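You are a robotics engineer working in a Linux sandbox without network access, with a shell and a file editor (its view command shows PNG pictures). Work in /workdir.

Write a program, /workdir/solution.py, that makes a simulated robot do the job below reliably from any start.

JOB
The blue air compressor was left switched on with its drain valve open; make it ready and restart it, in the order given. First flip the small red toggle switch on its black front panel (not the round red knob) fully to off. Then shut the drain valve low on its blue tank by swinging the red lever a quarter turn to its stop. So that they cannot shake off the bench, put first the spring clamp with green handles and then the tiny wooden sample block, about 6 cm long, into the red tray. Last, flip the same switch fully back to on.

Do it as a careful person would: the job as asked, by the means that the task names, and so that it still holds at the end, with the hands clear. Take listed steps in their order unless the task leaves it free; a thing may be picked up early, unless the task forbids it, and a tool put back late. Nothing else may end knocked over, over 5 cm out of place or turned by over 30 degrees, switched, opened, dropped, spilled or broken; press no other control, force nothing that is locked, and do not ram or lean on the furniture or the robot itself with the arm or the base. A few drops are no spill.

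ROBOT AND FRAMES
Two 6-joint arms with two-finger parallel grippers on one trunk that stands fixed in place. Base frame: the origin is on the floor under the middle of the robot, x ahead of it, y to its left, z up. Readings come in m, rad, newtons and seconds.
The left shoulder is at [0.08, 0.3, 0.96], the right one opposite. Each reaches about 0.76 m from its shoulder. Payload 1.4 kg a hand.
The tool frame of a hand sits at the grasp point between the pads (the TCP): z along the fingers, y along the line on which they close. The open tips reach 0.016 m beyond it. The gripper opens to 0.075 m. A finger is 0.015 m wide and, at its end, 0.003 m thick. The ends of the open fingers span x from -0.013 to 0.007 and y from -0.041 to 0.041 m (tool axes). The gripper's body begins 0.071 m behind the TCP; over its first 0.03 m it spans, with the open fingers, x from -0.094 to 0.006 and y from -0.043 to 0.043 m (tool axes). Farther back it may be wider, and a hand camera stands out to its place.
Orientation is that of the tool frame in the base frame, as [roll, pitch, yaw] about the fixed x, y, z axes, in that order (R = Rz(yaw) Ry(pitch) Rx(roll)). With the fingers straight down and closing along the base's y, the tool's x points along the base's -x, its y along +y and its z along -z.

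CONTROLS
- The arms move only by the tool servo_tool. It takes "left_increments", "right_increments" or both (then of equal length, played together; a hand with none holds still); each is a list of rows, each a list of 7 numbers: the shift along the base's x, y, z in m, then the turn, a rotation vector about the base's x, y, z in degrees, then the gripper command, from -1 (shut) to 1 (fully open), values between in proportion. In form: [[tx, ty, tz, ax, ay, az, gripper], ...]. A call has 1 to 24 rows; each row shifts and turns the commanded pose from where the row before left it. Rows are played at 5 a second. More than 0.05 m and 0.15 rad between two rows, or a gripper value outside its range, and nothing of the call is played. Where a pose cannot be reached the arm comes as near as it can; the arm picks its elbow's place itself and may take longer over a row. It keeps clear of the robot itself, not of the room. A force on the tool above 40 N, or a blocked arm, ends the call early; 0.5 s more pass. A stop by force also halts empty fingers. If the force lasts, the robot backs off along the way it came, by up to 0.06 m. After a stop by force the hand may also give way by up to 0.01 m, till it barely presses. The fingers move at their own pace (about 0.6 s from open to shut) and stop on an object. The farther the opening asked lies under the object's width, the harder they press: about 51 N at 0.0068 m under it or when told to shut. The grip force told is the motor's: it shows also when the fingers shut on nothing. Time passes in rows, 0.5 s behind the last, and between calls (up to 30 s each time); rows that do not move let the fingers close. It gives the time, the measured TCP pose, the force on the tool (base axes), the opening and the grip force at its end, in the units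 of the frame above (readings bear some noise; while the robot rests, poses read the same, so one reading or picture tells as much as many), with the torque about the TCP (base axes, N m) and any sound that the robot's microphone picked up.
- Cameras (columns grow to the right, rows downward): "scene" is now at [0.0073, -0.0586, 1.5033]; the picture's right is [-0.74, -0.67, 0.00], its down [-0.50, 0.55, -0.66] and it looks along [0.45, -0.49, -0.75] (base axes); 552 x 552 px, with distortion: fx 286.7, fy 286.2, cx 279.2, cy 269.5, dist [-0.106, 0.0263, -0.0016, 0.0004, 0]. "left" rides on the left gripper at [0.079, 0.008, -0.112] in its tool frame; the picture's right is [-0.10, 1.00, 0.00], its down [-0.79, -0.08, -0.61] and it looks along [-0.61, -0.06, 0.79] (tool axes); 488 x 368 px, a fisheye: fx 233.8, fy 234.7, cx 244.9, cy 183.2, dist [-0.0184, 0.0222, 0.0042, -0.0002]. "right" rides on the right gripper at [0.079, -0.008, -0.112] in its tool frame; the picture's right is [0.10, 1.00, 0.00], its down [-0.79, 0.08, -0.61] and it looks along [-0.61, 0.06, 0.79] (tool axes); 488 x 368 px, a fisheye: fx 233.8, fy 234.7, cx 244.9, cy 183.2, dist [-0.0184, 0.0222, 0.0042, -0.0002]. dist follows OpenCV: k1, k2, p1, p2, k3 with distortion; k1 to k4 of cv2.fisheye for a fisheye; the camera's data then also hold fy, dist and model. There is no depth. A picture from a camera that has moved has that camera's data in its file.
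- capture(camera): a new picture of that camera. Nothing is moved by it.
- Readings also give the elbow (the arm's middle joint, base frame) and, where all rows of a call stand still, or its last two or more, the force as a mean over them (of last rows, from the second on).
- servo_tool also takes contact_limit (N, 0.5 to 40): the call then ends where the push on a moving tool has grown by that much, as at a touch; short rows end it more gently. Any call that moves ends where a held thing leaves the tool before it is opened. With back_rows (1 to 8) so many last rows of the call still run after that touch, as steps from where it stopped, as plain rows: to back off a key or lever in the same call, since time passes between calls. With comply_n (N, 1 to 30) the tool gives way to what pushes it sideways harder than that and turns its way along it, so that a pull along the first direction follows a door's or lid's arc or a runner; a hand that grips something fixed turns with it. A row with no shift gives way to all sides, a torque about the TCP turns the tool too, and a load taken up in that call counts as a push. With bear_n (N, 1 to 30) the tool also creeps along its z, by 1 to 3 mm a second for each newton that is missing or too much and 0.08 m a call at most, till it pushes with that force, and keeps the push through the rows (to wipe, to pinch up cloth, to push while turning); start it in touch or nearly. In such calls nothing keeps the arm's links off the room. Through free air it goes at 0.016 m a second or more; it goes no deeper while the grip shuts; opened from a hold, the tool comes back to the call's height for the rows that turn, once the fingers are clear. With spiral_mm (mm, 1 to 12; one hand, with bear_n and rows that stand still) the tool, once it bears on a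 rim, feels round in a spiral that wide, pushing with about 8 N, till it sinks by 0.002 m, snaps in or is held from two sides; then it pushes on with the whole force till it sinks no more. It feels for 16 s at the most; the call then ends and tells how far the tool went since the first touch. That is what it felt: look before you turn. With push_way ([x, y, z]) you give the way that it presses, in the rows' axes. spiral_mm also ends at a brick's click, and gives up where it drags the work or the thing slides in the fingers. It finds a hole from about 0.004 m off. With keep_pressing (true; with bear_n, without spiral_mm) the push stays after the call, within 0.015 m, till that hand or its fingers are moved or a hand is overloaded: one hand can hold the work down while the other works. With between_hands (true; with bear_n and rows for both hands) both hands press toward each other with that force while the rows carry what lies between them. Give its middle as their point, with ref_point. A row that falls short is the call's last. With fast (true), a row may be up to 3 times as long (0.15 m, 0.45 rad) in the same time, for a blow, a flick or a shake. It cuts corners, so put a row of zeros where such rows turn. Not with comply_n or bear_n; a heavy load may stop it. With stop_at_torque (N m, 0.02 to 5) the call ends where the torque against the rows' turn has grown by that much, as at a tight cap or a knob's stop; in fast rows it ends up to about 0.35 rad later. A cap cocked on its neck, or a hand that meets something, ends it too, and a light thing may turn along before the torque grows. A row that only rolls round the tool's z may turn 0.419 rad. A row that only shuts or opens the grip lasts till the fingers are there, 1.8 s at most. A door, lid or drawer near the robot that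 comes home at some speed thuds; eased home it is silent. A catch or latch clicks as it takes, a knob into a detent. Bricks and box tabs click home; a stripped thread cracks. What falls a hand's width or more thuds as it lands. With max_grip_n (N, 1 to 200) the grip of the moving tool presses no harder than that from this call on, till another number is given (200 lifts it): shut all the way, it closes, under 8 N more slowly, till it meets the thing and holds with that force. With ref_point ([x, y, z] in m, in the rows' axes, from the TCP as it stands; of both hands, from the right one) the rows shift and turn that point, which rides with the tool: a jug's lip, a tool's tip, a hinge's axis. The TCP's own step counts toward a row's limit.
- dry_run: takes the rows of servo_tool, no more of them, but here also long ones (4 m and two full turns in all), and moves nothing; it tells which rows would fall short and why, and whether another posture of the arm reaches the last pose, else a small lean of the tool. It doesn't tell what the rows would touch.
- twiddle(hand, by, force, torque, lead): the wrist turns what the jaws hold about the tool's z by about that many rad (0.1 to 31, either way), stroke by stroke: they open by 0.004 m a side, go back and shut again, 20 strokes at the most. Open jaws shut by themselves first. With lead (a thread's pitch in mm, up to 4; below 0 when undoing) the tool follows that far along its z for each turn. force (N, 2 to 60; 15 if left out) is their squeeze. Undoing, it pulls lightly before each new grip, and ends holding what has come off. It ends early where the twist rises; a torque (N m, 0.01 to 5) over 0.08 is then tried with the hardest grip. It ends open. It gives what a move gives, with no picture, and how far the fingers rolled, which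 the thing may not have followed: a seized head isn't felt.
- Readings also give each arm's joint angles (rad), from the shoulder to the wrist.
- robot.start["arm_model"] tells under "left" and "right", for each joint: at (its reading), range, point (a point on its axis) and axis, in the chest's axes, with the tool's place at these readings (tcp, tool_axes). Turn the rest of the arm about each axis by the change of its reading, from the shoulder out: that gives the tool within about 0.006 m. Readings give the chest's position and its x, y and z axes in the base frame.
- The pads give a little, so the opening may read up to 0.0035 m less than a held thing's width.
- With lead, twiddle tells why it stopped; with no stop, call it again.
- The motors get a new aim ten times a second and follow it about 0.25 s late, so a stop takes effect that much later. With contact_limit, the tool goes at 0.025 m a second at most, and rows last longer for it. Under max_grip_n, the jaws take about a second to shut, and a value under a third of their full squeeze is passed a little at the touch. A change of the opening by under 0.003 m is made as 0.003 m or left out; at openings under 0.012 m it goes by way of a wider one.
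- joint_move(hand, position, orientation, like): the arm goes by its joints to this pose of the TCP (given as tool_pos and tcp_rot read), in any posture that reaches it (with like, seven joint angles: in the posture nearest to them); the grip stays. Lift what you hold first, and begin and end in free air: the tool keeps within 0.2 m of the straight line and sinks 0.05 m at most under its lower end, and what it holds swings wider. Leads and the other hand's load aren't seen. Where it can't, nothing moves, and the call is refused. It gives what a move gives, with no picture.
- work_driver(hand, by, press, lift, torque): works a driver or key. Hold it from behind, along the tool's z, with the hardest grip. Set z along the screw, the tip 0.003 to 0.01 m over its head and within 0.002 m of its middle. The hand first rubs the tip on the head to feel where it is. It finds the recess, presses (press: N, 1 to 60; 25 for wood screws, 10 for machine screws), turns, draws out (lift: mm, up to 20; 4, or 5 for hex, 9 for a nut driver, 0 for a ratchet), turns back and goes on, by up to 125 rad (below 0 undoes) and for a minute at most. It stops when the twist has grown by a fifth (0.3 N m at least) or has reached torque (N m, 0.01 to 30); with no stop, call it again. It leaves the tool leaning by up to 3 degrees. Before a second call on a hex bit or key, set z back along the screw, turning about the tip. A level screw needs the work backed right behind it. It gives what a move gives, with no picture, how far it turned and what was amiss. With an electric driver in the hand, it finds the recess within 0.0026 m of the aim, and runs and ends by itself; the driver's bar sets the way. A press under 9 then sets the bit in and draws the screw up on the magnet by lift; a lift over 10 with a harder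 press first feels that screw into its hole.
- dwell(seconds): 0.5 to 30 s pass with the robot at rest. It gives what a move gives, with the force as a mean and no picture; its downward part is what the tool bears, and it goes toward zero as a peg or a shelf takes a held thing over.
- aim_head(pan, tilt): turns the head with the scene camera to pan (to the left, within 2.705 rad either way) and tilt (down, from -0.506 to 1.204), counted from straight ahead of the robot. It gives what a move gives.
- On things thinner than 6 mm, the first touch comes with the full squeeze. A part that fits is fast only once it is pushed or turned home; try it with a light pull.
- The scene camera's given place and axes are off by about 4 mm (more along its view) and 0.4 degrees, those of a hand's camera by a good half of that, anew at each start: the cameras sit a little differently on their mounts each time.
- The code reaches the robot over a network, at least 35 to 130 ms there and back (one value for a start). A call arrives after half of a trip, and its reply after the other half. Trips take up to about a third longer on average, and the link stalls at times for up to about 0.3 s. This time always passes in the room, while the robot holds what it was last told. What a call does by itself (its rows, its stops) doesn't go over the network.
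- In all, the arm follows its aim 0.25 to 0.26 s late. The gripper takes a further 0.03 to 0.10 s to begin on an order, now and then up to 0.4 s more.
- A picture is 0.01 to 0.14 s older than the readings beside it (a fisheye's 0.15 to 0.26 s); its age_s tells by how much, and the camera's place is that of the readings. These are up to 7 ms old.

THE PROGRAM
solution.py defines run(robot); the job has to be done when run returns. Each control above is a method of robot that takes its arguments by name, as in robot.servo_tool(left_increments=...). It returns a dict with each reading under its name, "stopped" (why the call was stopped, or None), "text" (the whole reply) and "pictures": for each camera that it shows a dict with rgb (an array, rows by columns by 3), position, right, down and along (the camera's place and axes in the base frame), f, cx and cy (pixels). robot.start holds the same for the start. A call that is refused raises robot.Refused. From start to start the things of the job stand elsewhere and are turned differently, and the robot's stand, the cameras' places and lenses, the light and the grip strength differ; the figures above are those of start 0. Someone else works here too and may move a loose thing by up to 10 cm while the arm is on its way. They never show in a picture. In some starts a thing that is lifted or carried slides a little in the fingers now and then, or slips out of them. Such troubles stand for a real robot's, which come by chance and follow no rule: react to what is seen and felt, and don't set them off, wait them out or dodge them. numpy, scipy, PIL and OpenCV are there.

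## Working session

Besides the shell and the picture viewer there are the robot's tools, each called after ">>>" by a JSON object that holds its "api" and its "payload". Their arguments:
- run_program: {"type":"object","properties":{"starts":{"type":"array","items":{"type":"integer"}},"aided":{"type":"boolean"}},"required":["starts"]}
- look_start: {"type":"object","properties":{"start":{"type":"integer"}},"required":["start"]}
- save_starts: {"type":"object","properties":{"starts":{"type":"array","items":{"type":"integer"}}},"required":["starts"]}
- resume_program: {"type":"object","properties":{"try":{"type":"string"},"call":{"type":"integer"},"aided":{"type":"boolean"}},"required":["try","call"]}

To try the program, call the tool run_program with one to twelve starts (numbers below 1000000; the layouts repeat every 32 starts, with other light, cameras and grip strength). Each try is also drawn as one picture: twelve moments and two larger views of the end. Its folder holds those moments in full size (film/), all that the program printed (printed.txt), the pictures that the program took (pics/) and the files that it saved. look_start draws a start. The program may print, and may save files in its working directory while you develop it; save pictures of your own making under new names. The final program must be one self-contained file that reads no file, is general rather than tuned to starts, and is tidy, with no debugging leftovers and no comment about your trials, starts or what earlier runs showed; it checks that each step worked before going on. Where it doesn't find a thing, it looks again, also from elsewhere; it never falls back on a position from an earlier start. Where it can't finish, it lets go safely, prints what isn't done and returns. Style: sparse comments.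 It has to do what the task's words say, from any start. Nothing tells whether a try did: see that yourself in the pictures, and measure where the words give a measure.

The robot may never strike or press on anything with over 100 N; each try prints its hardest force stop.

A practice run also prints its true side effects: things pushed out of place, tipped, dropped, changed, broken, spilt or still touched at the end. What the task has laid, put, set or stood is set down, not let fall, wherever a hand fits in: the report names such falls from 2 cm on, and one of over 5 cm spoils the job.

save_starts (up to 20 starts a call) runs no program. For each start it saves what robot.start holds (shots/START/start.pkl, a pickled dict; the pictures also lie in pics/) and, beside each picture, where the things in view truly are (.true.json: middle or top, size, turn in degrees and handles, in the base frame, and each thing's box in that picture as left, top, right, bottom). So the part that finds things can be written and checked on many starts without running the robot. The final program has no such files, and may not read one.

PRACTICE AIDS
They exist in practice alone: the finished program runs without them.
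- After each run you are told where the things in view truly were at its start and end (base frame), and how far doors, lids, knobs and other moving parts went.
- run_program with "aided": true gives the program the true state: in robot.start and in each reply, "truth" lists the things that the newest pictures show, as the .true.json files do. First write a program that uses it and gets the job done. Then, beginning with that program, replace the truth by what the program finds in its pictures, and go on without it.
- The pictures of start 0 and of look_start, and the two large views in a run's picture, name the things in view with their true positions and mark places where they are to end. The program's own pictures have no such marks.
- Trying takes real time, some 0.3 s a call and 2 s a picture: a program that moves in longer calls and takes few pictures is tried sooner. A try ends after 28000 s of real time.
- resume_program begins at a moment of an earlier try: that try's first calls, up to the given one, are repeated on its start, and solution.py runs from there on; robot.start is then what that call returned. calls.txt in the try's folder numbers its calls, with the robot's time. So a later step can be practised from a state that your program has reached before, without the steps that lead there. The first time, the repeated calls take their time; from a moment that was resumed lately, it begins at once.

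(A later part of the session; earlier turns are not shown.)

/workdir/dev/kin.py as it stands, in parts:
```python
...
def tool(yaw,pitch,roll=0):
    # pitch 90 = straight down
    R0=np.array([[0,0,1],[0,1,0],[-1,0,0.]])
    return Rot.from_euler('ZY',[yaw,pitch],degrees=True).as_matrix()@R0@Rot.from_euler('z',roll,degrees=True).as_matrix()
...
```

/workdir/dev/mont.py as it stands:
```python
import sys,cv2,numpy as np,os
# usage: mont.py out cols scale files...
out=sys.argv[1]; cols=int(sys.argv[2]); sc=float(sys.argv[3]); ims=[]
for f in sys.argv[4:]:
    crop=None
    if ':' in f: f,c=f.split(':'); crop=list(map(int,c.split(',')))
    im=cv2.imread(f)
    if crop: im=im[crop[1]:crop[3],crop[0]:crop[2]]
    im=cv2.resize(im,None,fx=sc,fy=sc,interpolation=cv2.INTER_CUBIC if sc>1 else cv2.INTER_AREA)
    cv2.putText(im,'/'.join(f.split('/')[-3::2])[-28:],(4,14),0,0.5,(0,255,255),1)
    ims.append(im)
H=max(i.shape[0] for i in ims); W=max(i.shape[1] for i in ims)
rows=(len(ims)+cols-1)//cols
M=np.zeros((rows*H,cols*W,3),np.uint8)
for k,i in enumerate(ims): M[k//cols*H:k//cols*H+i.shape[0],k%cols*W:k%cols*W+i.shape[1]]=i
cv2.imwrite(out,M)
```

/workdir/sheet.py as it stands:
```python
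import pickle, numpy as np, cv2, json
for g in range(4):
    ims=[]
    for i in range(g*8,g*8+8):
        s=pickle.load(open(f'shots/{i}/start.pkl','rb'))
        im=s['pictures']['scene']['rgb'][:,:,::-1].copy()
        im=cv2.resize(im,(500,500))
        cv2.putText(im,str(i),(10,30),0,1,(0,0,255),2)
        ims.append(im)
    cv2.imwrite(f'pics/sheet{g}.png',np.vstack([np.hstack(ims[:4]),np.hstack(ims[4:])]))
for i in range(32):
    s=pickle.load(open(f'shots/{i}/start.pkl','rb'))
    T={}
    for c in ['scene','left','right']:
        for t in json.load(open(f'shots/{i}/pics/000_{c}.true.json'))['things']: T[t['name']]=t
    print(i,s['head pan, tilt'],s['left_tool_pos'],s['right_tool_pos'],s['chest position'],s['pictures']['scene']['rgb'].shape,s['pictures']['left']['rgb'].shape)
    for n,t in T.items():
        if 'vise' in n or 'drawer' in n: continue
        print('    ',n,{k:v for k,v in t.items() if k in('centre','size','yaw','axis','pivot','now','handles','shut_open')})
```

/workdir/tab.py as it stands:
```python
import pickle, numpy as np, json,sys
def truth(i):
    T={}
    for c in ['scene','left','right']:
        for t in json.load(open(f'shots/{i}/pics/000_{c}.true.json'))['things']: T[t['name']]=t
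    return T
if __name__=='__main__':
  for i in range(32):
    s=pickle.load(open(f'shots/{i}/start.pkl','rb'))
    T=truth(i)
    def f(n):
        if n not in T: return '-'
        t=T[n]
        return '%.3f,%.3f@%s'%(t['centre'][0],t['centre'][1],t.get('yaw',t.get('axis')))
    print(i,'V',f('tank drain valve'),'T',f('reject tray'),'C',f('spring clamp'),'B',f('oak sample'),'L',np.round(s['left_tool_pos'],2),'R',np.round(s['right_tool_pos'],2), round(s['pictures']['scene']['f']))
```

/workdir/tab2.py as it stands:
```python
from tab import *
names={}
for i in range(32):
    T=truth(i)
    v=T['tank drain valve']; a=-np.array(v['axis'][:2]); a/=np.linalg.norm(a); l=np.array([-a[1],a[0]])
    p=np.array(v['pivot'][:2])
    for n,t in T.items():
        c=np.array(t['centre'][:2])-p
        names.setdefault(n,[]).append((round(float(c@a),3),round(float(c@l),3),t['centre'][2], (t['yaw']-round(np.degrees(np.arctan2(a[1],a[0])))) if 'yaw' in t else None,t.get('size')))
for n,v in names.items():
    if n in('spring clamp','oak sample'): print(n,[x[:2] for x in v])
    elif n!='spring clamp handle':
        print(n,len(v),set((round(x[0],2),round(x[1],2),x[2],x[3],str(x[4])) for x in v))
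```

View /workdir/pics/z.png

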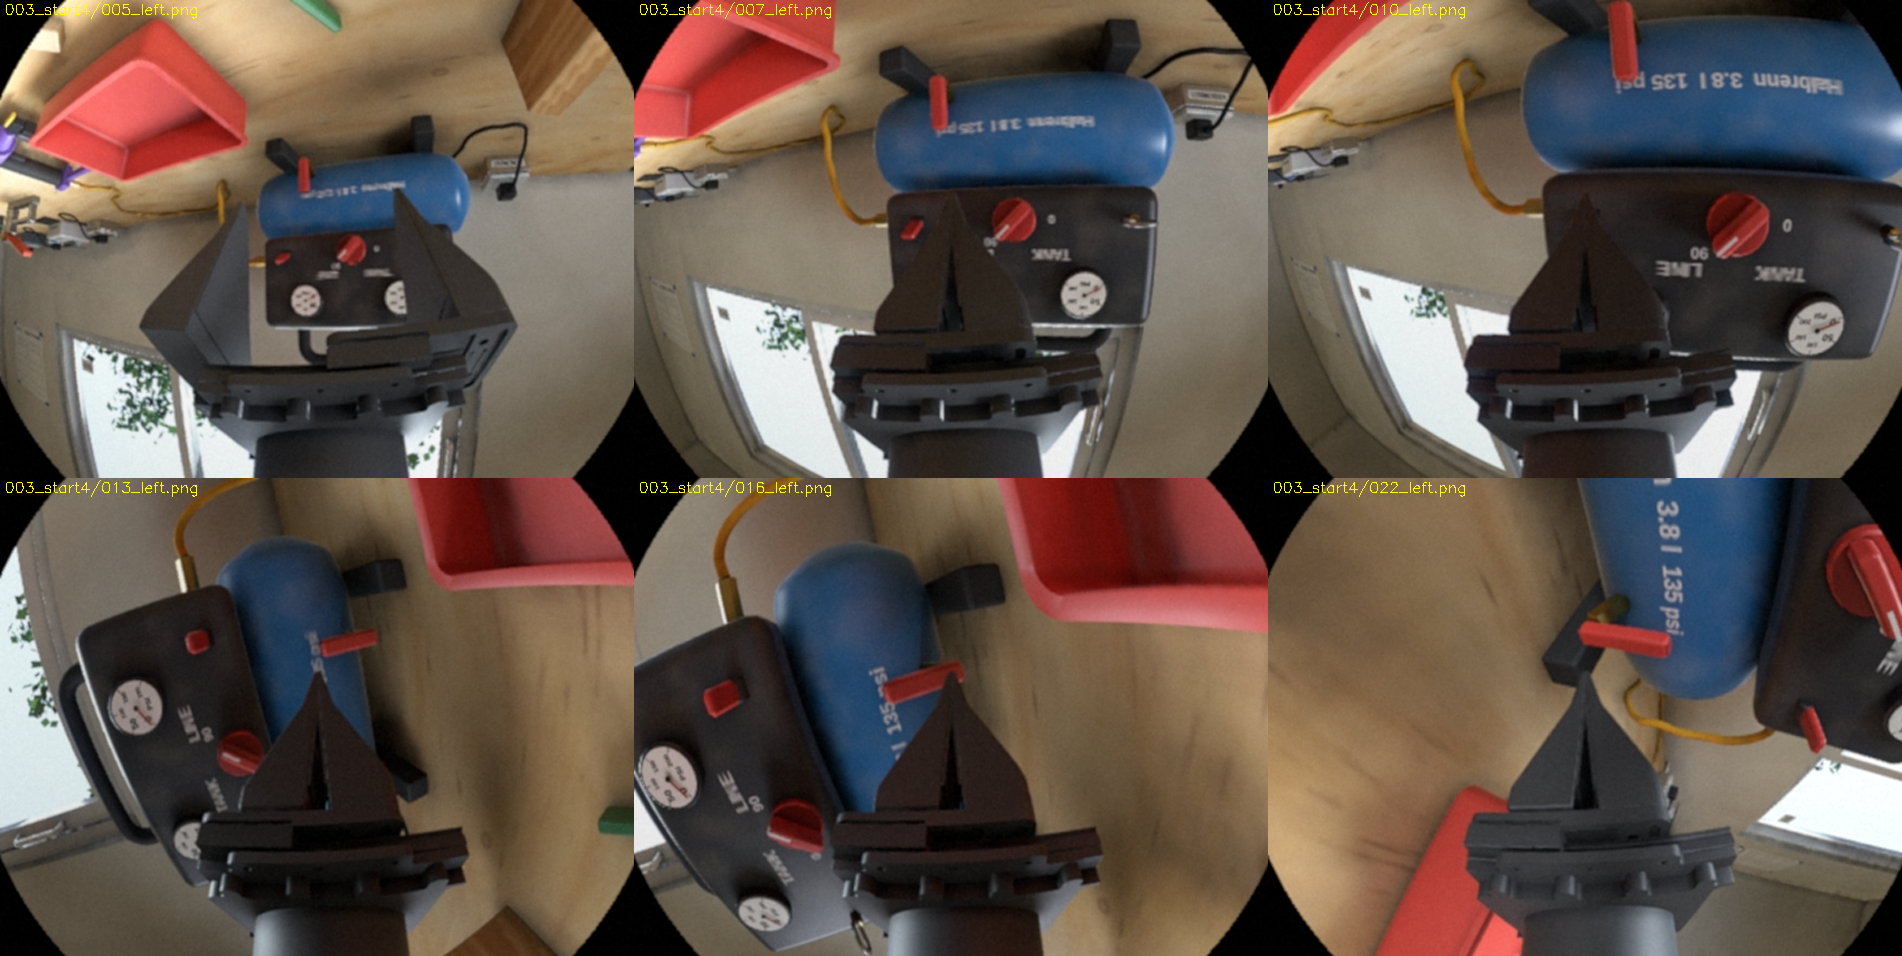

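View /workdir/pics/z2.png

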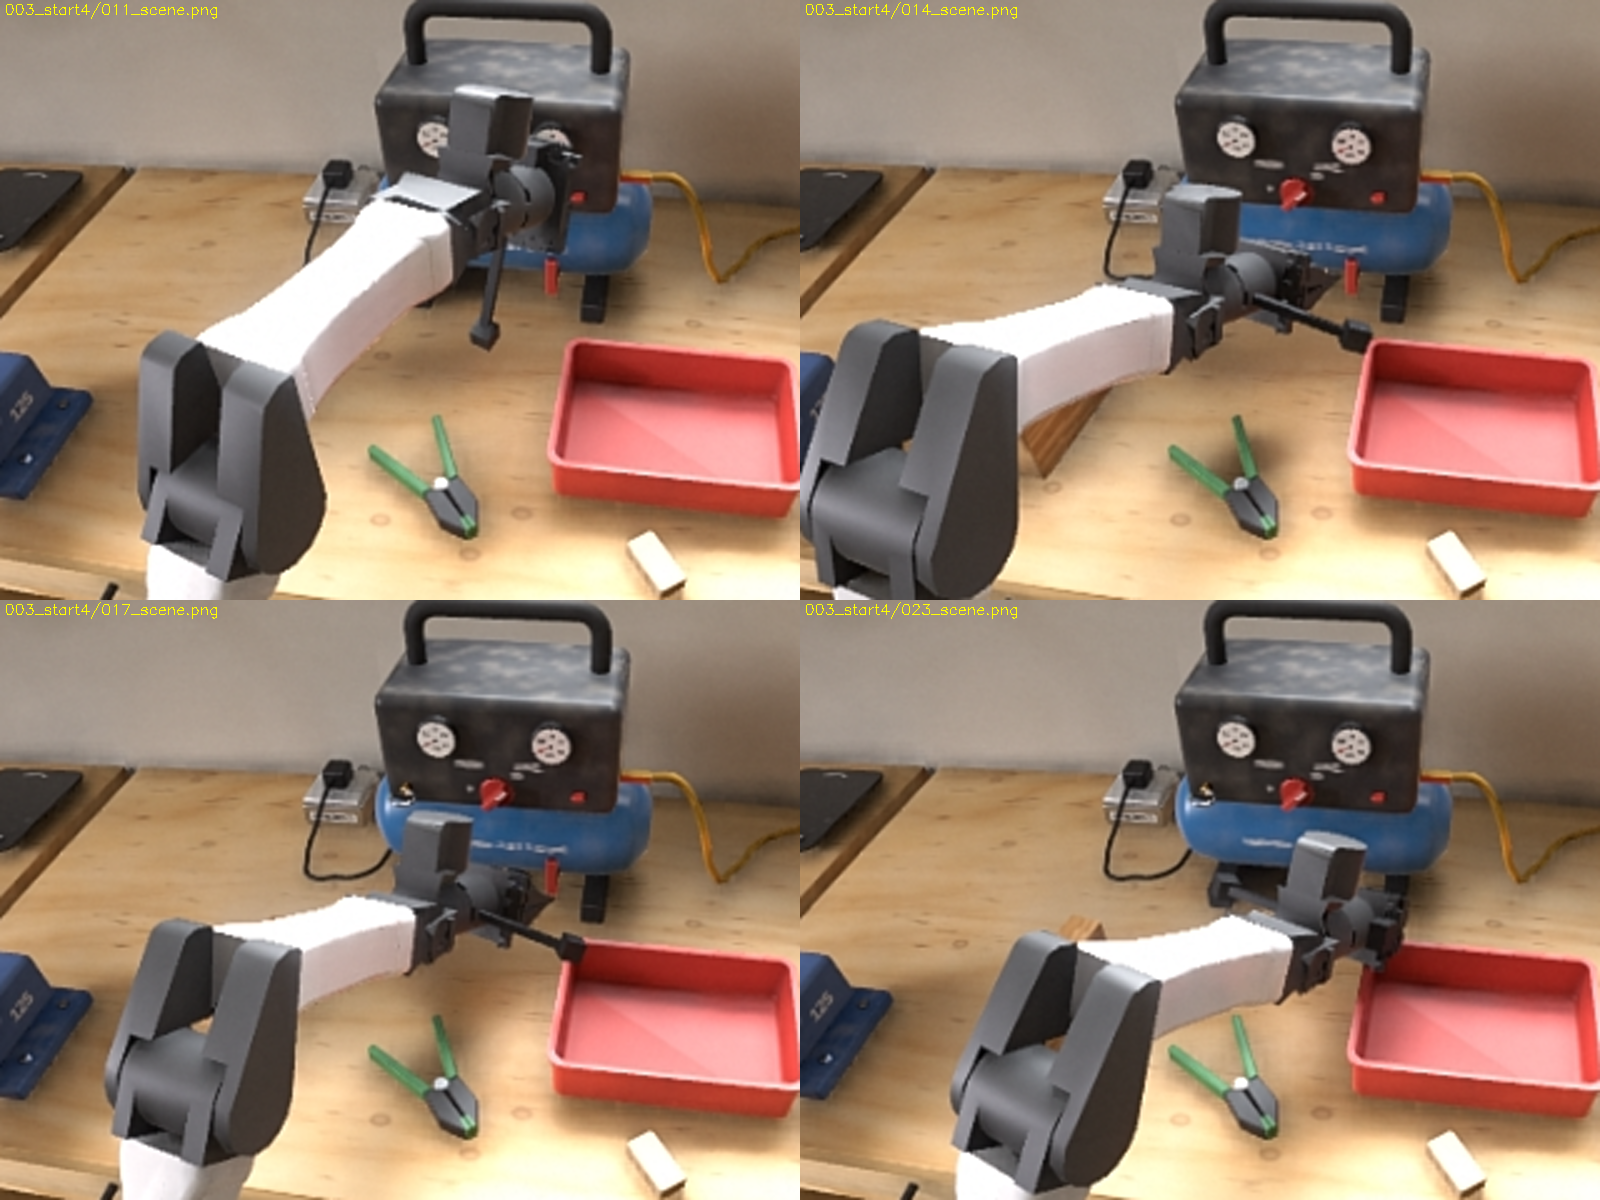

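```bash
cd /workdir; cat > dev/cam.py <<'E'
import numpy as np, cv2, json
from scipy.spatial.transform import Rotation as Rot
class Cam:
    def __init__(s,pic):
        s.rgb=pic.get('rgb'); s.p=np.array(pic['position'],float)
        s.R=Rot.from_matrix(np.array([pic['right'],pic['down'],pic['along']]).T).as_matrix()
        s.f=np.array([pic['f'],pic['fy']]); s.c=np.array([pic['cx'],pic['cy']]); s.k=np.array(pic['dist'],float); s.fish=pic['model']=='fisheye'
    def project(s,P):
        Q=(np.asarray(P,float)-s.p)@s.R; k=s.k
        if s.fish:
            r=np.hypot(Q[...,0],Q[...,1])+1e-12; t=np.arctan2(r,Q[...,2]); t2=t*t
            d=t*(1+t2*(k[0]+t2*(k[1]+t2*(k[2]+t2*k[3]))))
            return Q[...,:2]*(d/r)[...,None]*s.f+s.c
        x,y=Q[...,0]/Q[...,2],Q[...,1]/Q[...,2]; r2=x*x+y*y; g=1+r2*(k[0]+r2*(k[1]+r2*k[4]))
        return np.stack([x*g+2*k[2]*x*y+k[3]*(r2+2*x*x),y*g+k[2]*(r2+2*y*y)+2*k[3]*x*y],-1)*s.f+s.c
    def ray(s,uv):
        m=(np.asarray(uv,float)-s.c)/s.f; k=s.k
        if s.fish:
            d=np.linalg.norm(m,axis=-1)+1e-12; t=d.copy()
            for _ in range(8): t2=t*t; t=d/(1+t2*(k[0]+t2*(k[1]+t2*(k[2]+t2*k[3]))))
            v=np.concatenate([m*(np.sin(t)/d)[...,None],np.cos(t)[...,None]],-1)
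        else:
            x,y=m[...,0],m[...,1]
            for _ in range(10):
                r2=x*x+y*y; g=1+r2*(k[0]+r2*(k[1]+r2*k[4]))
                x,y=(m[...,0]-2*k[2]*x*y-k[3]*(r2+2*x*x))/g,(m[...,1]-k[2]*(r2+2*y*y)-2*k[3]*x*y)/g
            v=np.stack([x,y,np.ones_like(x)],-1); v/=np.linalg.norm(v,axis=-1,keepdims=True)
        return v@s.R.T
    def on_z(s,uv,z):
        v=s.ray(uv); return s.p+v*((z-s.p[2])/v[...,2])[...,None]
def load(path):
    pic=json.load(open(path+'.json')); pic['rgb']=cv2.imread(path+'.png')[:,:,::-1].copy(); return Cam(pic)
E
cat > dev/front.py <<'E'
import sys; sys.path.insert(0,'dev')
from cam import *
import pickle
# rectify scene pictures on the panel plane, averaged over starts
from tab import truth
acc=[]
for X in (0.005,-0.005):
  A=[]
  for i in range(32):
    s=pickle.load(open(f'shots/{i}/start.pkl','rb')); c=Cam(s['pictures']['scene'])
    v=truth(i)['tank drain valve']; a=-np.array(v['axis']); a/=np.linalg.norm(a); l=np.array([-a[1],a[0],0]); o=np.array(v['pivot'])+0.06*l+X*a; o[2]=0
    yy,zz=np.meshgrid(np.arange(0.2,-0.2,-0.0005),np.arange(1.3,0.85,-0.0005))
    P=o+yy[...,None]*l+zz[...,None]*[0,0,1]
    uv=c.project(P).astype(np.float32)
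    A.append(cv2.remap(c.rgb,uv[...,0],uv[...,1],cv2.INTER_CUBIC))
  acc.append(np.median(A,0).astype(np.uint8))
im=acc[0][:,:,::-1].copy()
for y in np.arange(-0.2,0.2,0.05): cv2.line(im,(int((0.2-y)/0.0005),0),(int((0.2-y)/0.0005),15),(0,255,0))
for z in np.arange(0.85,1.3,0.05): cv2.putText(im,'-%.2f'%z,(0,int((1.3-z)/0.0005)+4),0,0.4,(0,255,0))
cv2.imwrite('pics/z.png',im)
E
PYTHONPATH=. python3 dev/front.py; P=runs/003_start4/pics; python3 dev/mont.py pics/z2.png 2 4 $P/016_left.png:0,90,280,290 $P/022_left.png:210,20,488,220
```

```text
Traceback (most recent call last):
  File "/workdir/dev/front.py", line 2, in <module>
    from cam import *
  File "/workdir/dev/cam.py", line 1, in <module>
    import numpy as np, cv2, json
ModuleNotFoundError: No module named 'cv2'
```

View /workdir/pics/z.png

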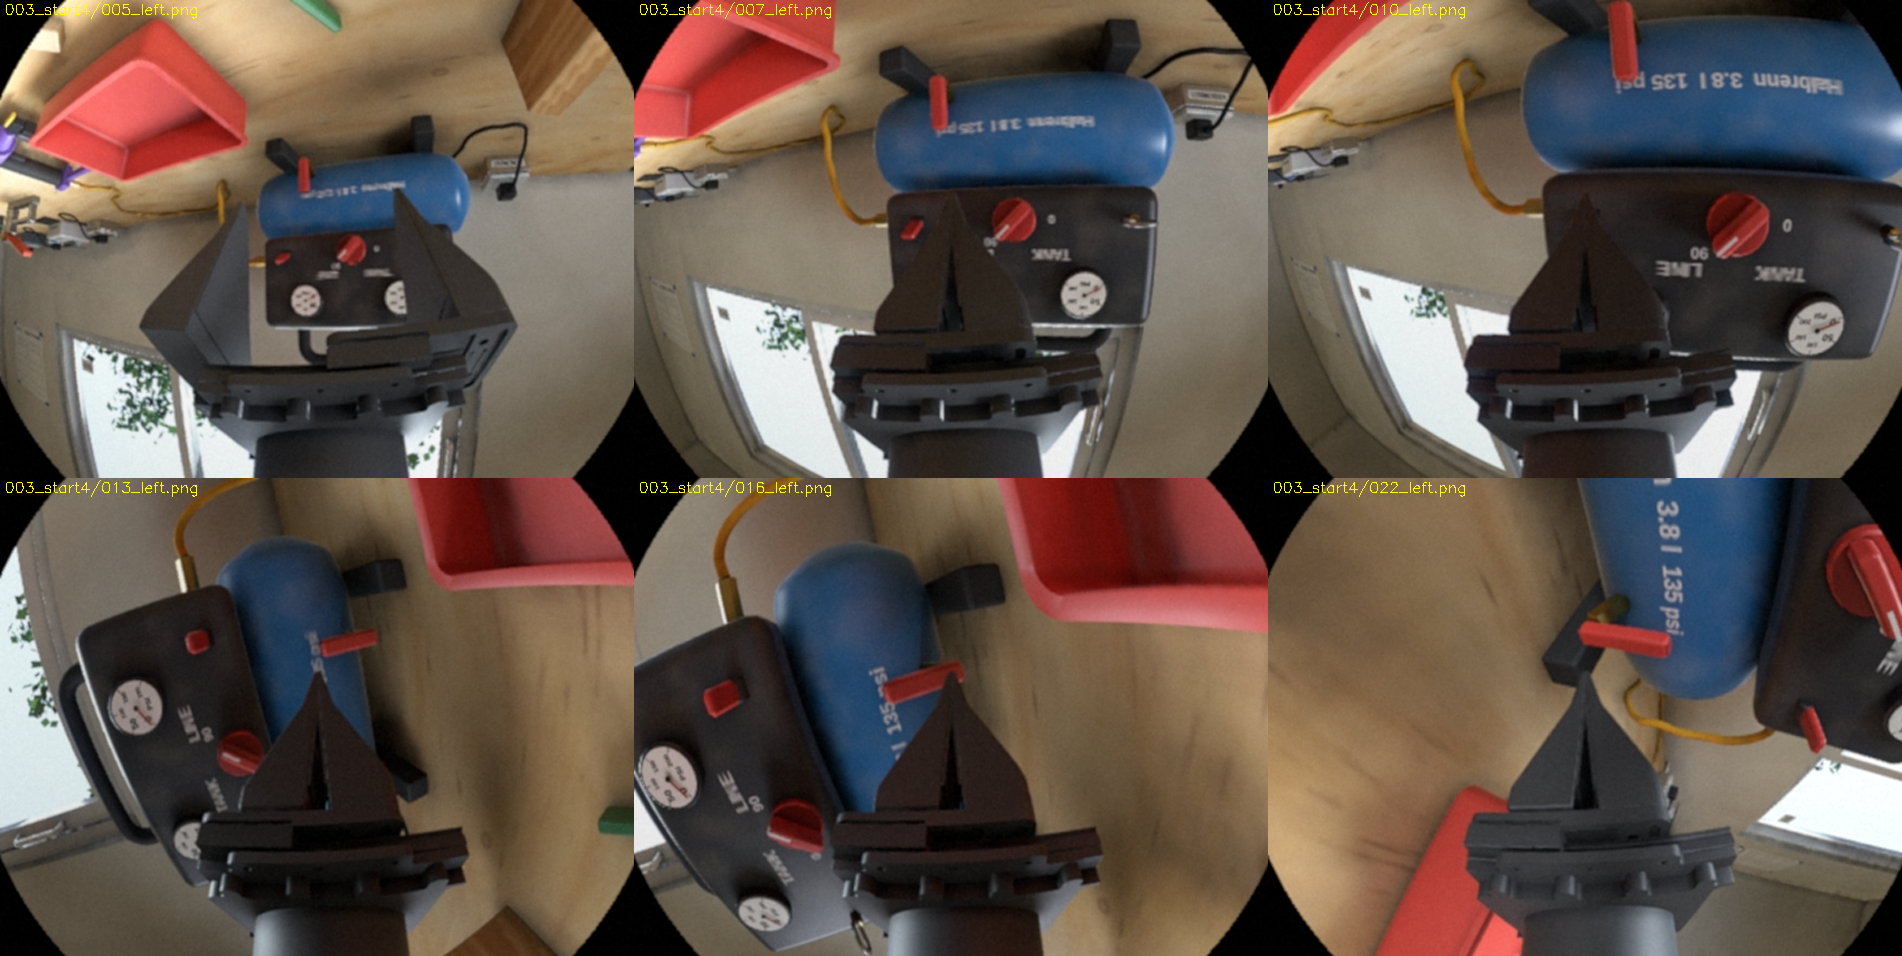

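View /workdir/pics/z2.png

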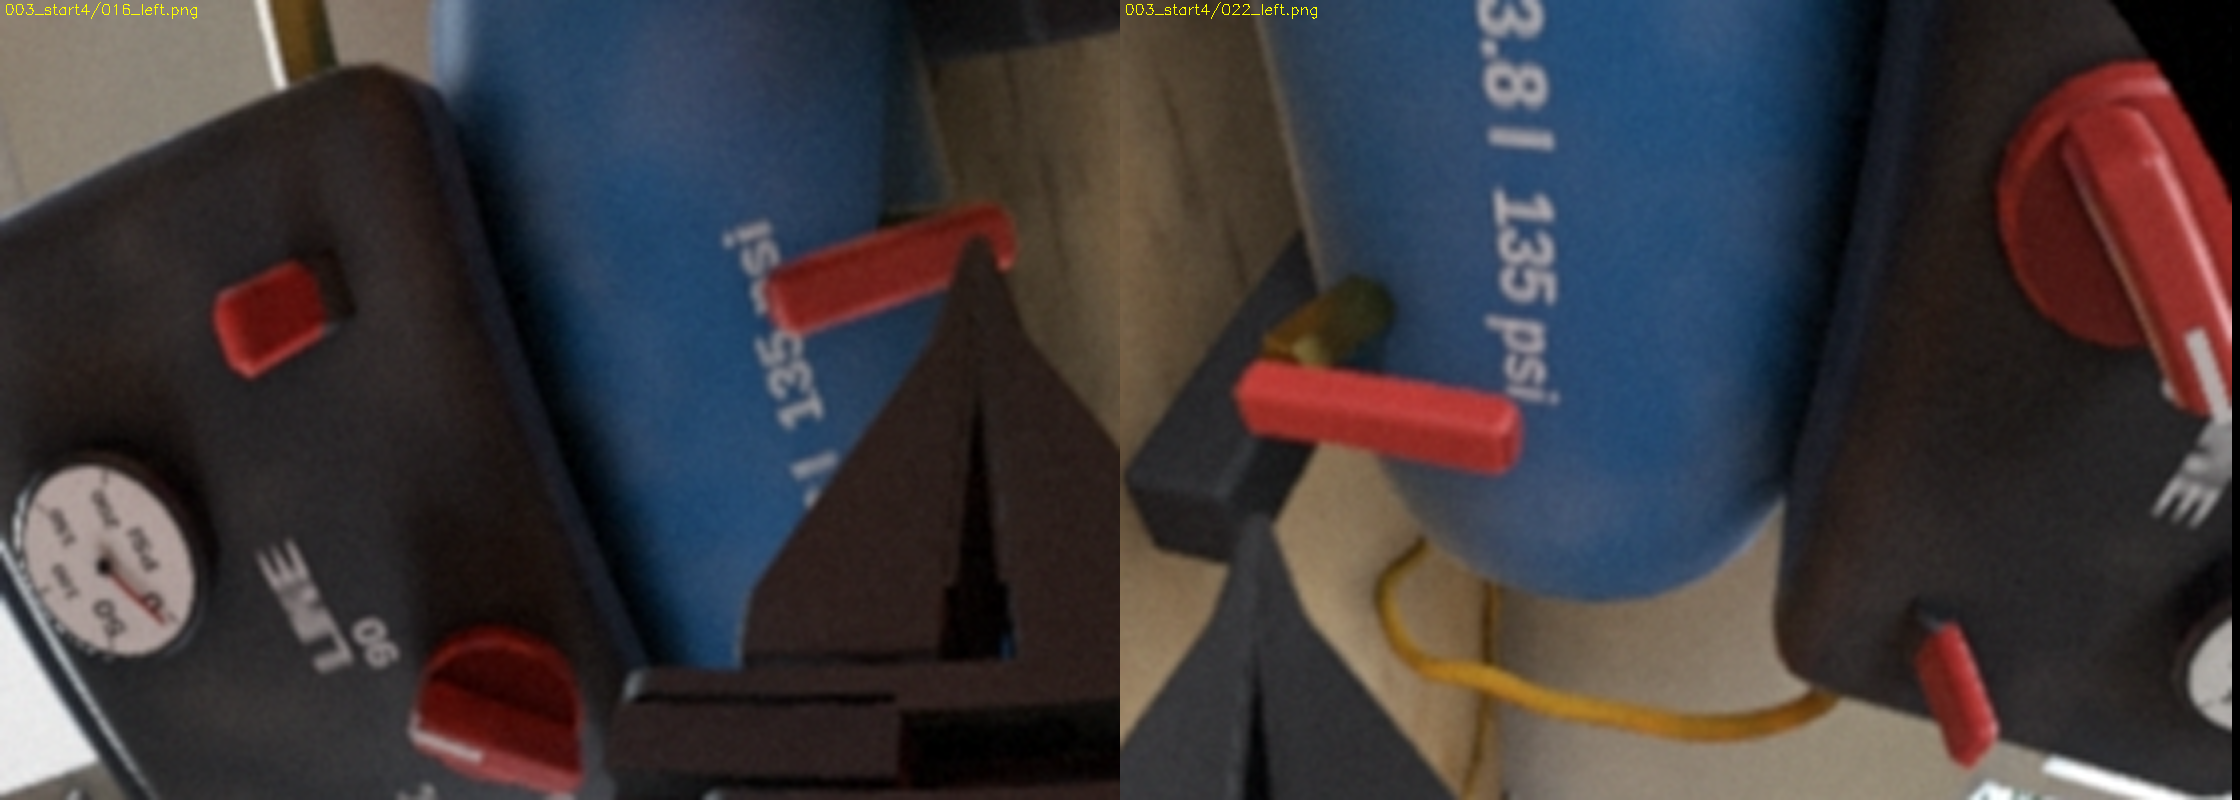

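```bash
cd /workdir; mv tab.py tab2.py sheet.py dev/; python3 dev/front.py
```

```text
(no output)
```

View /workdir/pics/z.png

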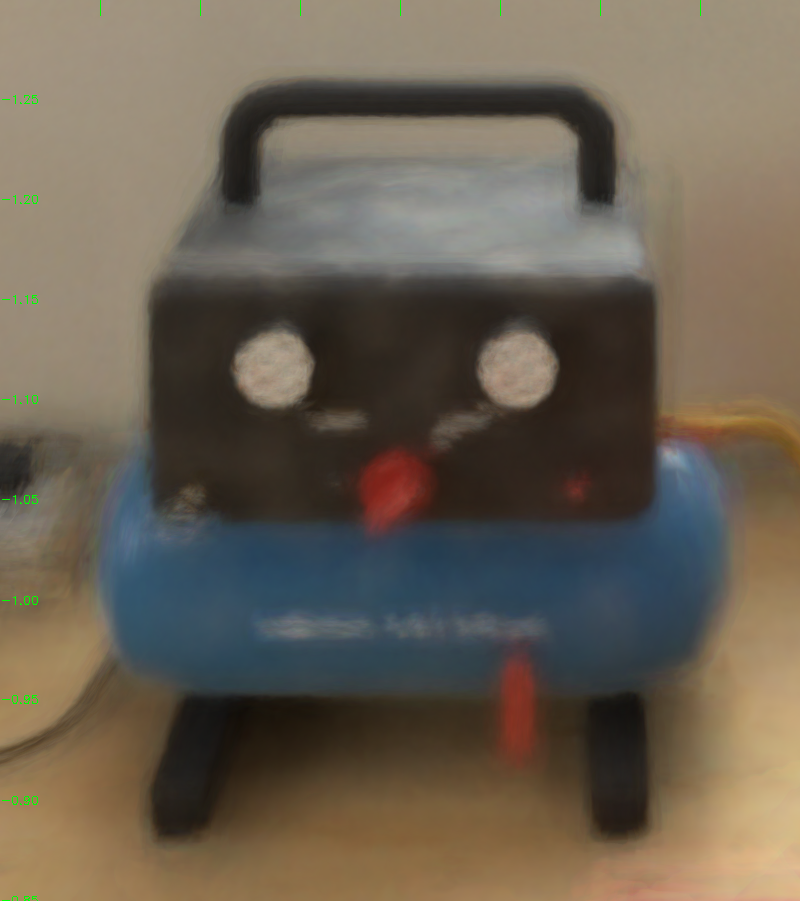

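```bash
cd /workdir
cat > dev/ba.py <<'E'
import sys; sys.path.insert(0,'dev')
from cam import *
import pickle
from scipy.optimize import least_squares
from scipy.spatial import ConvexHull
np.set_printoptions(precision=4,suppress=True,linewidth=160)
L=pickle.load(open('runs/003_start4/log.pkl','rb'))
views=[];last=None
for e in L:
    if e[0]=='go': last=e
    elif e[1] in('left','right'): views.append((Cam(e[2]['pictures'][e[1]]),np.array(last[4][e[1]+'_tool_pos']),Rot.from_euler('xyz',last[4][e[1]+'_tcp_rot']).as_matrix()))
O=np.array([0.745,0.17,0])
def box(c,h): return np.array([[x,y,z] for x in(-1,1) for y in(-1,1) for z in(-1,1)])*h+c
def disc(x,y,z,r): t=np.arange(24)/24*2*np.pi; return np.c_[x+0*t,y+r*np.cos(t),z+r*np.sin(t)]
def model(m):
    sw=Rot.from_euler('y',24,degrees=True).apply(box([-m[4],0,0],m[5:8]))+[0,-0.09,1.058]
    return {'gl':disc(m[0],m[1],m[2],m[3])+O,'gr':disc(m[0],-m[1],m[2],m[3])+O,'sw':sw+O,'lv':box([-0.008,-0.06,0.951],m[8:11])+O,
       'kn':np.vstack([disc(0,0,1.058,m[11]),disc(-m[12],0,1.058,m[11]),Rot.from_euler('x',45,degrees=True).apply(box([-m[13]/2,0,0],[m[13]/2,m[14],m[15]]))+[0,0,1.058]])+O}
m0=np.array([-0.008,0.06,1.12,0.02,0.0155,0.008,0.007,0.003,0.003,0.006,0.025,0.018,0.005,0.02,0.004,0.02])
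def masks(rgb):
    f=cv2.GaussianBlur(rgb.astype(np.float32),(0,0),0.7); r,g,b=f.transpose(2,0,1)
    red=((r-np.maximum(g,b))/(r+10)>0.42)&(np.abs(g-b)<0.3*(r-g))
    v=f.min(2); white=(v>85)&(f.max(2)-v<0.3*v)
    return red,white
def moved(c,tcp,x):
    import copy; d=copy.copy(c); dR=Rot.from_rotvec(x[3:]).as_matrix(); d.R=dR@c.R; d.p=tcp+dR@(c.p-tcp)+x[:3]; return d
def sd(pts,uv):
    eq=ConvexHull(uv).equations; return (pts@eq[:,:2].T+eq[:,2]).max(1)
obs=[]
for c,tcp,R in views:
    red,white=masks(c.rgb); M=model(m0); o={}
    for k,P in M.items():
        uv=c.project(P); cen=uv.mean(0); A=ConvexHull(uv).volume
        cs,_=cv2.findContours((white if k[0]=='g' else red).astype(np.uint8),cv2.RETR_EXTERNAL,cv2.CHAIN_APPROX_NONE)
        cs=[q for q in cs if 0.6<(cv2.contourArea(q)+len(q)/2)/A<1.5 and np.linalg.norm(q[:,0].mean(0)-cen)<30]
        if cs:
            q=min(cs,key=lambda q:np.linalg.norm(q[:,0].mean(0)-cen)); o[k]=q[:,0].astype(float)
    obs.append(o); print({k:len(v) for k,v in o.items()})
def res(x):
    M=model(x[:16]); out=[(x[:16]-m0)/0.003]
    for i,((c,tcp,R),o) in enumerate(zip(views,obs)):
        xi=x[16+6*i:22+6*i]; d=moved(c,tcp,xi)
        for k,pts in o.items(): out.append((sd(pts,d.project(M[k]))+0.5)*0.5)
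        out.append(xi/np.r_[[0.01]*3,[0.07]*3])
    return np.concatenate(out)
x=np.r_[m0,np.zeros(6*len(views))]
x=least_squares(res,x,x_scale=0.01,max_nfev=30).x
x=least_squares(res,x,x_scale=0.01,loss='soft_l1',f_scale=0.4,max_nfev=30).x
print(x[:16])
ims=[]
for i,(c,tcp,R) in enumerate(views):
    xi=x[16+6*i:22+6*i]; print(i,tcp,np.round(xi[:3]*1000,1),np.round(np.degrees(xi[3:]),1),'tool:',np.round(R.T@xi[:3]*1000,1),np.round(R.T@np.degrees(xi[3:]),1))
    im=cv2.resize(c.rgb[:,:,::-1],None,fx=1.3,fy=1.3); d=moved(c,tcp,xi)
    for P in model(x[:16]).values():
        cv2.polylines(im,[cv2.convexHull(((d.project(P)+.5)*1.3*16-8).astype(np.int32))],True,(0,255,0),1,cv2.LINE_AA,4)
    for q in ([0,0,0],[0,0,0.016],[0.007,0,0.016],[-0.007,0,0.016]): cv2.circle(im,tuple(((c.project(tcp+R@q)+.5)*1.3).astype(int)),2,(0,255,255),-1)
    ims.append(im)
cv2.imwrite('pics/z.png',np.vstack([np.hstack(ims[1:4]),np.hstack(ims[4:7])]))
E
python3 dev/ba.py
```

```text
{'gl': 64, 'gr': 64, 'sw': 29, 'lv': 59, 'kn': 74}
{'gl': 99, 'sw': 46, 'lv': 95, 'kn': 120}
{'gl': 120, 'lv': 142, 'kn': 170}
{'gr': 115, 'sw': 56, 'lv': 99, 'kn': 102}
{'sw': 81, 'lv': 145, 'kn': 128}
{'lv': 160}
{'gl': 32, 'gr': 37, 'sw': 17, 'lv': 38, 'kn': 36}
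[-0.0076  0.0602  1.1208  0.0198  0.015   0.0113  0.0073 -0.0037  0.0037  0.006   0.0246  0.0191  0.0014  0.0256  0.      0.0132]
0 [0.5003 0.201  1.0873] [-10.3  -9.9 -19.4] [-2.   1.2  4.6] tool: [ 19.2 -12.1   8.1] [-1.7  0.7 -4.8]
1 [0.6169 0.1533 1.0621] [  2.5  10.5 -12.3] [-0.7  4.5 -2.7] tool: [11.3 10.8  5. ] [ 3.2  4.1 -0.5]
2 [0.691  0.092  1.0648] [  2.5   8.1 -14.1] [-0.3  3.8 -2.3] tool: [13.4  8.5  4.5] [ 2.7  3.6 -0.7]
3 [0.6415 0.1177 1.0351] [  4.6   2.8 -11.9] [-0.1  6.5  0.3] tool: [-4.   9.9  7.5] [-6.2  0.5 -2. ]
4 [0.6874 0.1076 0.9684] [  0.1   7.4 -10.7] [-0.4  6.  -0.7] tool: [-7.1 10.7  2.4] [-5.6  1.6 -1.7]
5 [0.6892 0.1074 0.9687] [ -0.2   5.8 -20.5] [-2.5  1.3 -1.1] tool: [  5.5 -19.5   6.5] [ 0.5 -2.2 -2.1]
6 [ 0.4479 -0.2025  1.1044] [-2.1 -1.5  4.1] [-1.3 -1.4 -0.1] tool: [-1.1  0.2 -4.7] [ 1.4 -0.3 -1.3]
```

View /workdir/pics/z.png

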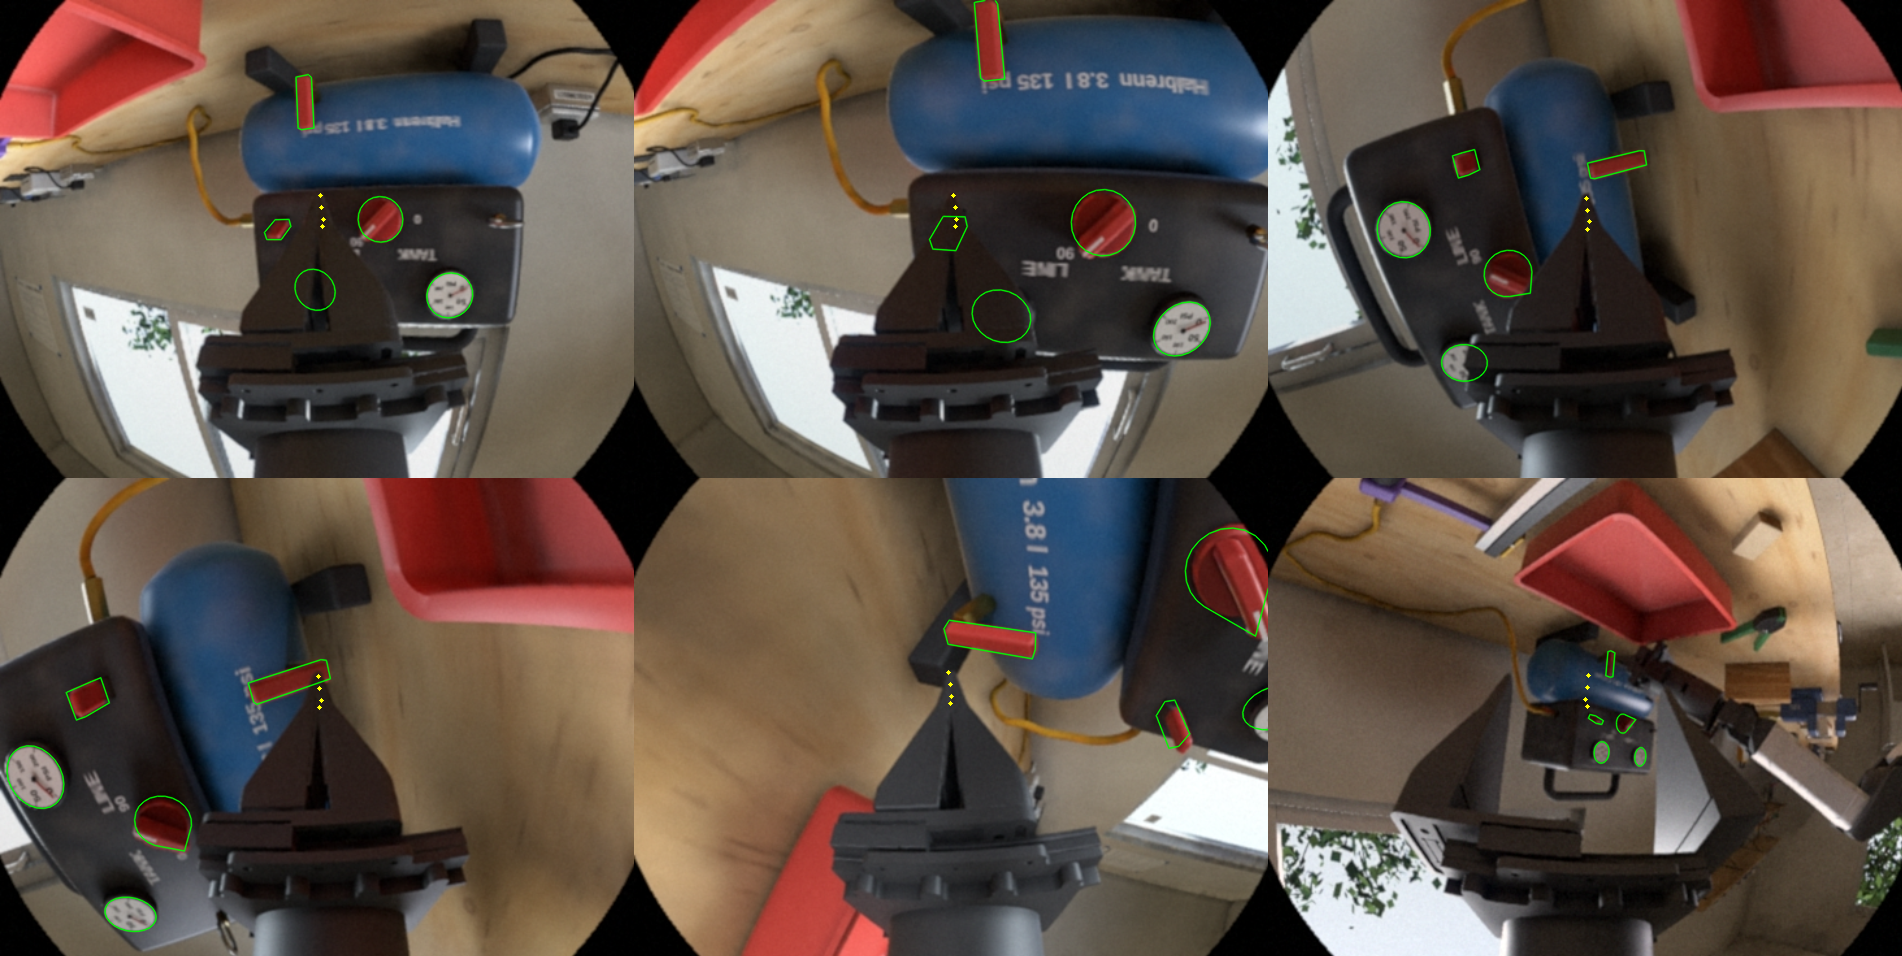

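```bash
cd /workdir; mkdir -p dev/parts
cat > dev/parts/10_kin.py <<'E'
def rot(axis, angle):
    """Rotation matrices about a base axis (0, 1, 2) for an array of angles."""
    angle = np.asarray(angle, float)
    c, s = np.cos(angle), np.sin(angle)
    i, j = (axis + 1) % 3, (axis + 2) % 3
    R = np.zeros(angle.shape + (3, 3))
    R[..., axis, axis] = 1
    R[..., i, i], R[..., i, j], R[..., j, i], R[..., j, j] = c, -s, s, c
    return R


def apply(R, v):
    return np.einsum('...ij,...j->...i', R, v)


def wrap(a, period=2 * np.pi):
    return (a + period / 2) % period - period / 2


LEVEL = rot(1, np.pi / 2)


def tool_rot(yaw, pitch, roll=0.0):
    """Fingers along `yaw`, `pitch` below the horizon; at roll 0 the camera is under them."""
    return rot(2, yaw) @ rot(1, pitch) @ LEVEL @ rot(2, roll)


class Chain:
    """Closed-form kinematics. Angles: pan, shoulder, elbow, wrist pitch, wrist yaw, roll."""

    def __init__(self, model, chest):
        moving = [i for i, (lo, hi) in enumerate(model['range']) if hi > lo]
        point = np.array(model['point'])[moving] + chest
        axis = np.array(model['axis'])[moving]
        tcp, R = np.array(model['tcp']) + chest, np.array(model['tool_axes']).T
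        wrist = point[5] + axis[5] * ((point[4] - point[5]) @ axis[5])
        self.base = np.r_[point[0, :2], point[1, 2]]
        self.links = np.linalg.norm(np.diff([self.base, *point[1:4], wrist], axis=0), axis=1)
        self.offset = R.T @ (tcp - wrist)
        q = self.ik(tcp, R)[0]
        side = rot(2, q[0])[:, 1]
        own = [UP, side, side, side, (rot(2, q[0]) @ rot(1, q[1:4].sum()))[:, 0], R[:, 2]]
        sign = np.sign((axis * own).sum(1))
        span = np.array(model['range'])[moving] - np.array(model['at'])[moving][:, None]
        self.low, self.high = np.sort(q[:, None] + sign[:, None] * span, axis=1).T
        self.low[2] = 0.0

    def ik(self, p, R):
        """Joint angles, and how far the pose lies beyond the stretched arm."""
        a1, a2, a3, a4 = self.links
        w = p - apply(R, self.offset) - self.base
        pan = np.arctan2(w[..., 1], w[..., 0])
        M = rot(2, -pan) @ R
        lean = np.arctan2(M[..., 0, 2], M[..., 2, 2]) % (2 * np.pi)
        yaw = -np.arcsin(np.clip(M[..., 1, 2], -1, 1))
        roll = np.arctan2(M[..., 1, 0], M[..., 1, 1])
        r = np.hypot(w[..., 0], w[..., 1]) - a1 - a4 * np.sin(lean)
        h = w[..., 2] - a4 * np.cos(lean)
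        d = np.hypot(r, h)
        elbow = np.arccos(np.clip((d * d - a2 * a2 - a3 * a3) / (2 * a2 * a3), -1, 1))
        shoulder = np.arctan2(r, h) - np.arctan2(a3 * np.sin(elbow), a2 + a3 * np.cos(elbow))
        return np.stack([pan, shoulder, elbow, lean - shoulder - elbow, yaw, roll], -1), d - a2 - a3

    def joints(self, q):
        """Places of shoulder, elbow and the two wrist joints."""
        lean = np.cumsum(q[..., 1:4], -1)
        r = self.links[0] + np.cumsum(self.links[1:] * np.sin(lean), -1)
        h = np.cumsum(self.links[1:] * np.cos(lean), -1)
        r = np.concatenate([np.full_like(r[..., :1], self.links[0]), r], -1)
        h = np.concatenate([np.zeros_like(h[..., :1]), h], -1)
        return self.base + np.stack([r * np.cos(q[..., :1]), r * np.sin(q[..., :1]), h], -1)

    def fk(self, q):
        R = rot(2, q[..., 0]) @ rot(1, q[..., 1:4].sum(-1)) @ rot(0, q[..., 4]) @ rot(2, q[..., 5])
        return self.joints(q)[..., 3, :] + apply(R, self.offset), R
E
cat > dev/t_kin.py <<'E'
import numpy as np, pickle
from scipy.spatial.transform import Rotation as Rot
UP=np.array([0,0,1.])
exec(open('dev/parts/10_kin.py').read())
np.set_printoptions(precision=3,suppress=True,linewidth=160)
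s=pickle.load(open('shots/4/start.pkl','rb'))
C={h:Chain(s['arm_model'][h],np.array(s['chest position'])) for h in('left','right')}
for h,c in C.items(): print(c.base,c.links,c.offset,c.low,c.high)
for e in pickle.load(open('runs/003_start4/log.pkl','rb')):
    if e[0]!='go': continue
    _,h,p,R,r=e; c=C[h]
    pm=np.array(r[h+'_tool_pos']); Rm=Rot.from_euler('xyz',r[h+'_tcp_rot']).as_matrix()
    qm=c.ik(pm,Rm)[0]; qc=c.ik(p,R)[0]
    print(h,qm,np.delete(r[h+'_joint angles'],2),np.round((qc-qm)*1000),np.abs(c.fk(qm)[0]-pm).max()<1e-6,np.abs(c.fk(qm)[1]-Rm).max()<1e-6)
E
python3 dev/t_kin.py
```

```text
[0.06 0.3  0.96] [0.02  0.264 0.252 0.074] [0.044 0.    0.166] [-3.019 -1.536  0.    -1.296 -1.536 -2.06 ] [2.583 2.06  2.814 1.776 1.536 2.059]
[ 0.06 -0.3   0.96] [0.02  0.264 0.252 0.074] [0.044 0.    0.166] [-2.583 -1.536  0.    -1.296 -1.536 -2.059] [3.02  2.059 2.814 1.776 1.536 2.06 ]
left [ 0.001  0.09   1.276  1.768 -0.002  0.002] [-0.002  0.091  1.517  1.527  1.571 -0.002] [ -1.  28. -97.  76.   2.  -3.] True True
right [-0.002  0.093  1.277  1.771 -0.004 -0.001] [-0.002  0.093  1.518  1.531  1.567 -0.002] [  1.  24. -97.  73.   4.   1.] True True
left [-0.213  0.178  1.127  1.039  0.031  0.027] [ 0.213  0.178  1.367  0.798  1.539 -0.028] [ -2.  29. -96.  80.   2.   6.] True True
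left [-0.255  0.412  1.146  0.458  0.011  0.005] [ 0.255  0.414  1.384  0.22   1.56  -0.005] [ -7.  14. -85.  62. -11.  -5.] True True
left [-0.32   0.755  0.691  0.453 -0.004 -0.002] [0.319 0.754 0.93  0.215 1.573 0.002] [  -5.   30. -111.  102.   -5.   -1.] True True
left [-0.207  0.495  1.362  0.081  0.094 -1.532] [ 0.206  0.496  1.602 -0.161  1.477  1.531] [  7. -31. -40.  55.  14.   0.] True True
left [-0.207  0.761  1.15   0.084  0.095 -1.528] [ 0.206  0.761  1.391 -0.157  1.475  1.527] [  6.  -4. -54.  73.   8.   5.] True True
left [-0.309  0.438  1.281  0.202  0.005 -0.009] [ 0.309  0.436  1.522 -0.038  1.567  0.009] [ -2. -25. -51.  74.  -1.  10.] True True
left [-0.409  0.422  1.472  0.039 -0.085  1.527] [ 0.408  0.422  1.712 -0.199  1.655 -1.527] [ -3. -33. -41.  63.  -7.  10.] True True
left [-0.379  0.761  1.149  0.084 -0.058  1.539] [ 0.379  0.761  1.389 -0.155  1.628 -1.539] [  5. -14. -35.  63.   4.   6.] True True
right [ 0.133  0.073  1.147  1.219 -0.379 -0.413] [ 0.133  0.073  1.388  0.979  1.192 -0.414] [   3.   35. -104.   69.   -8.   -7.] True True
```

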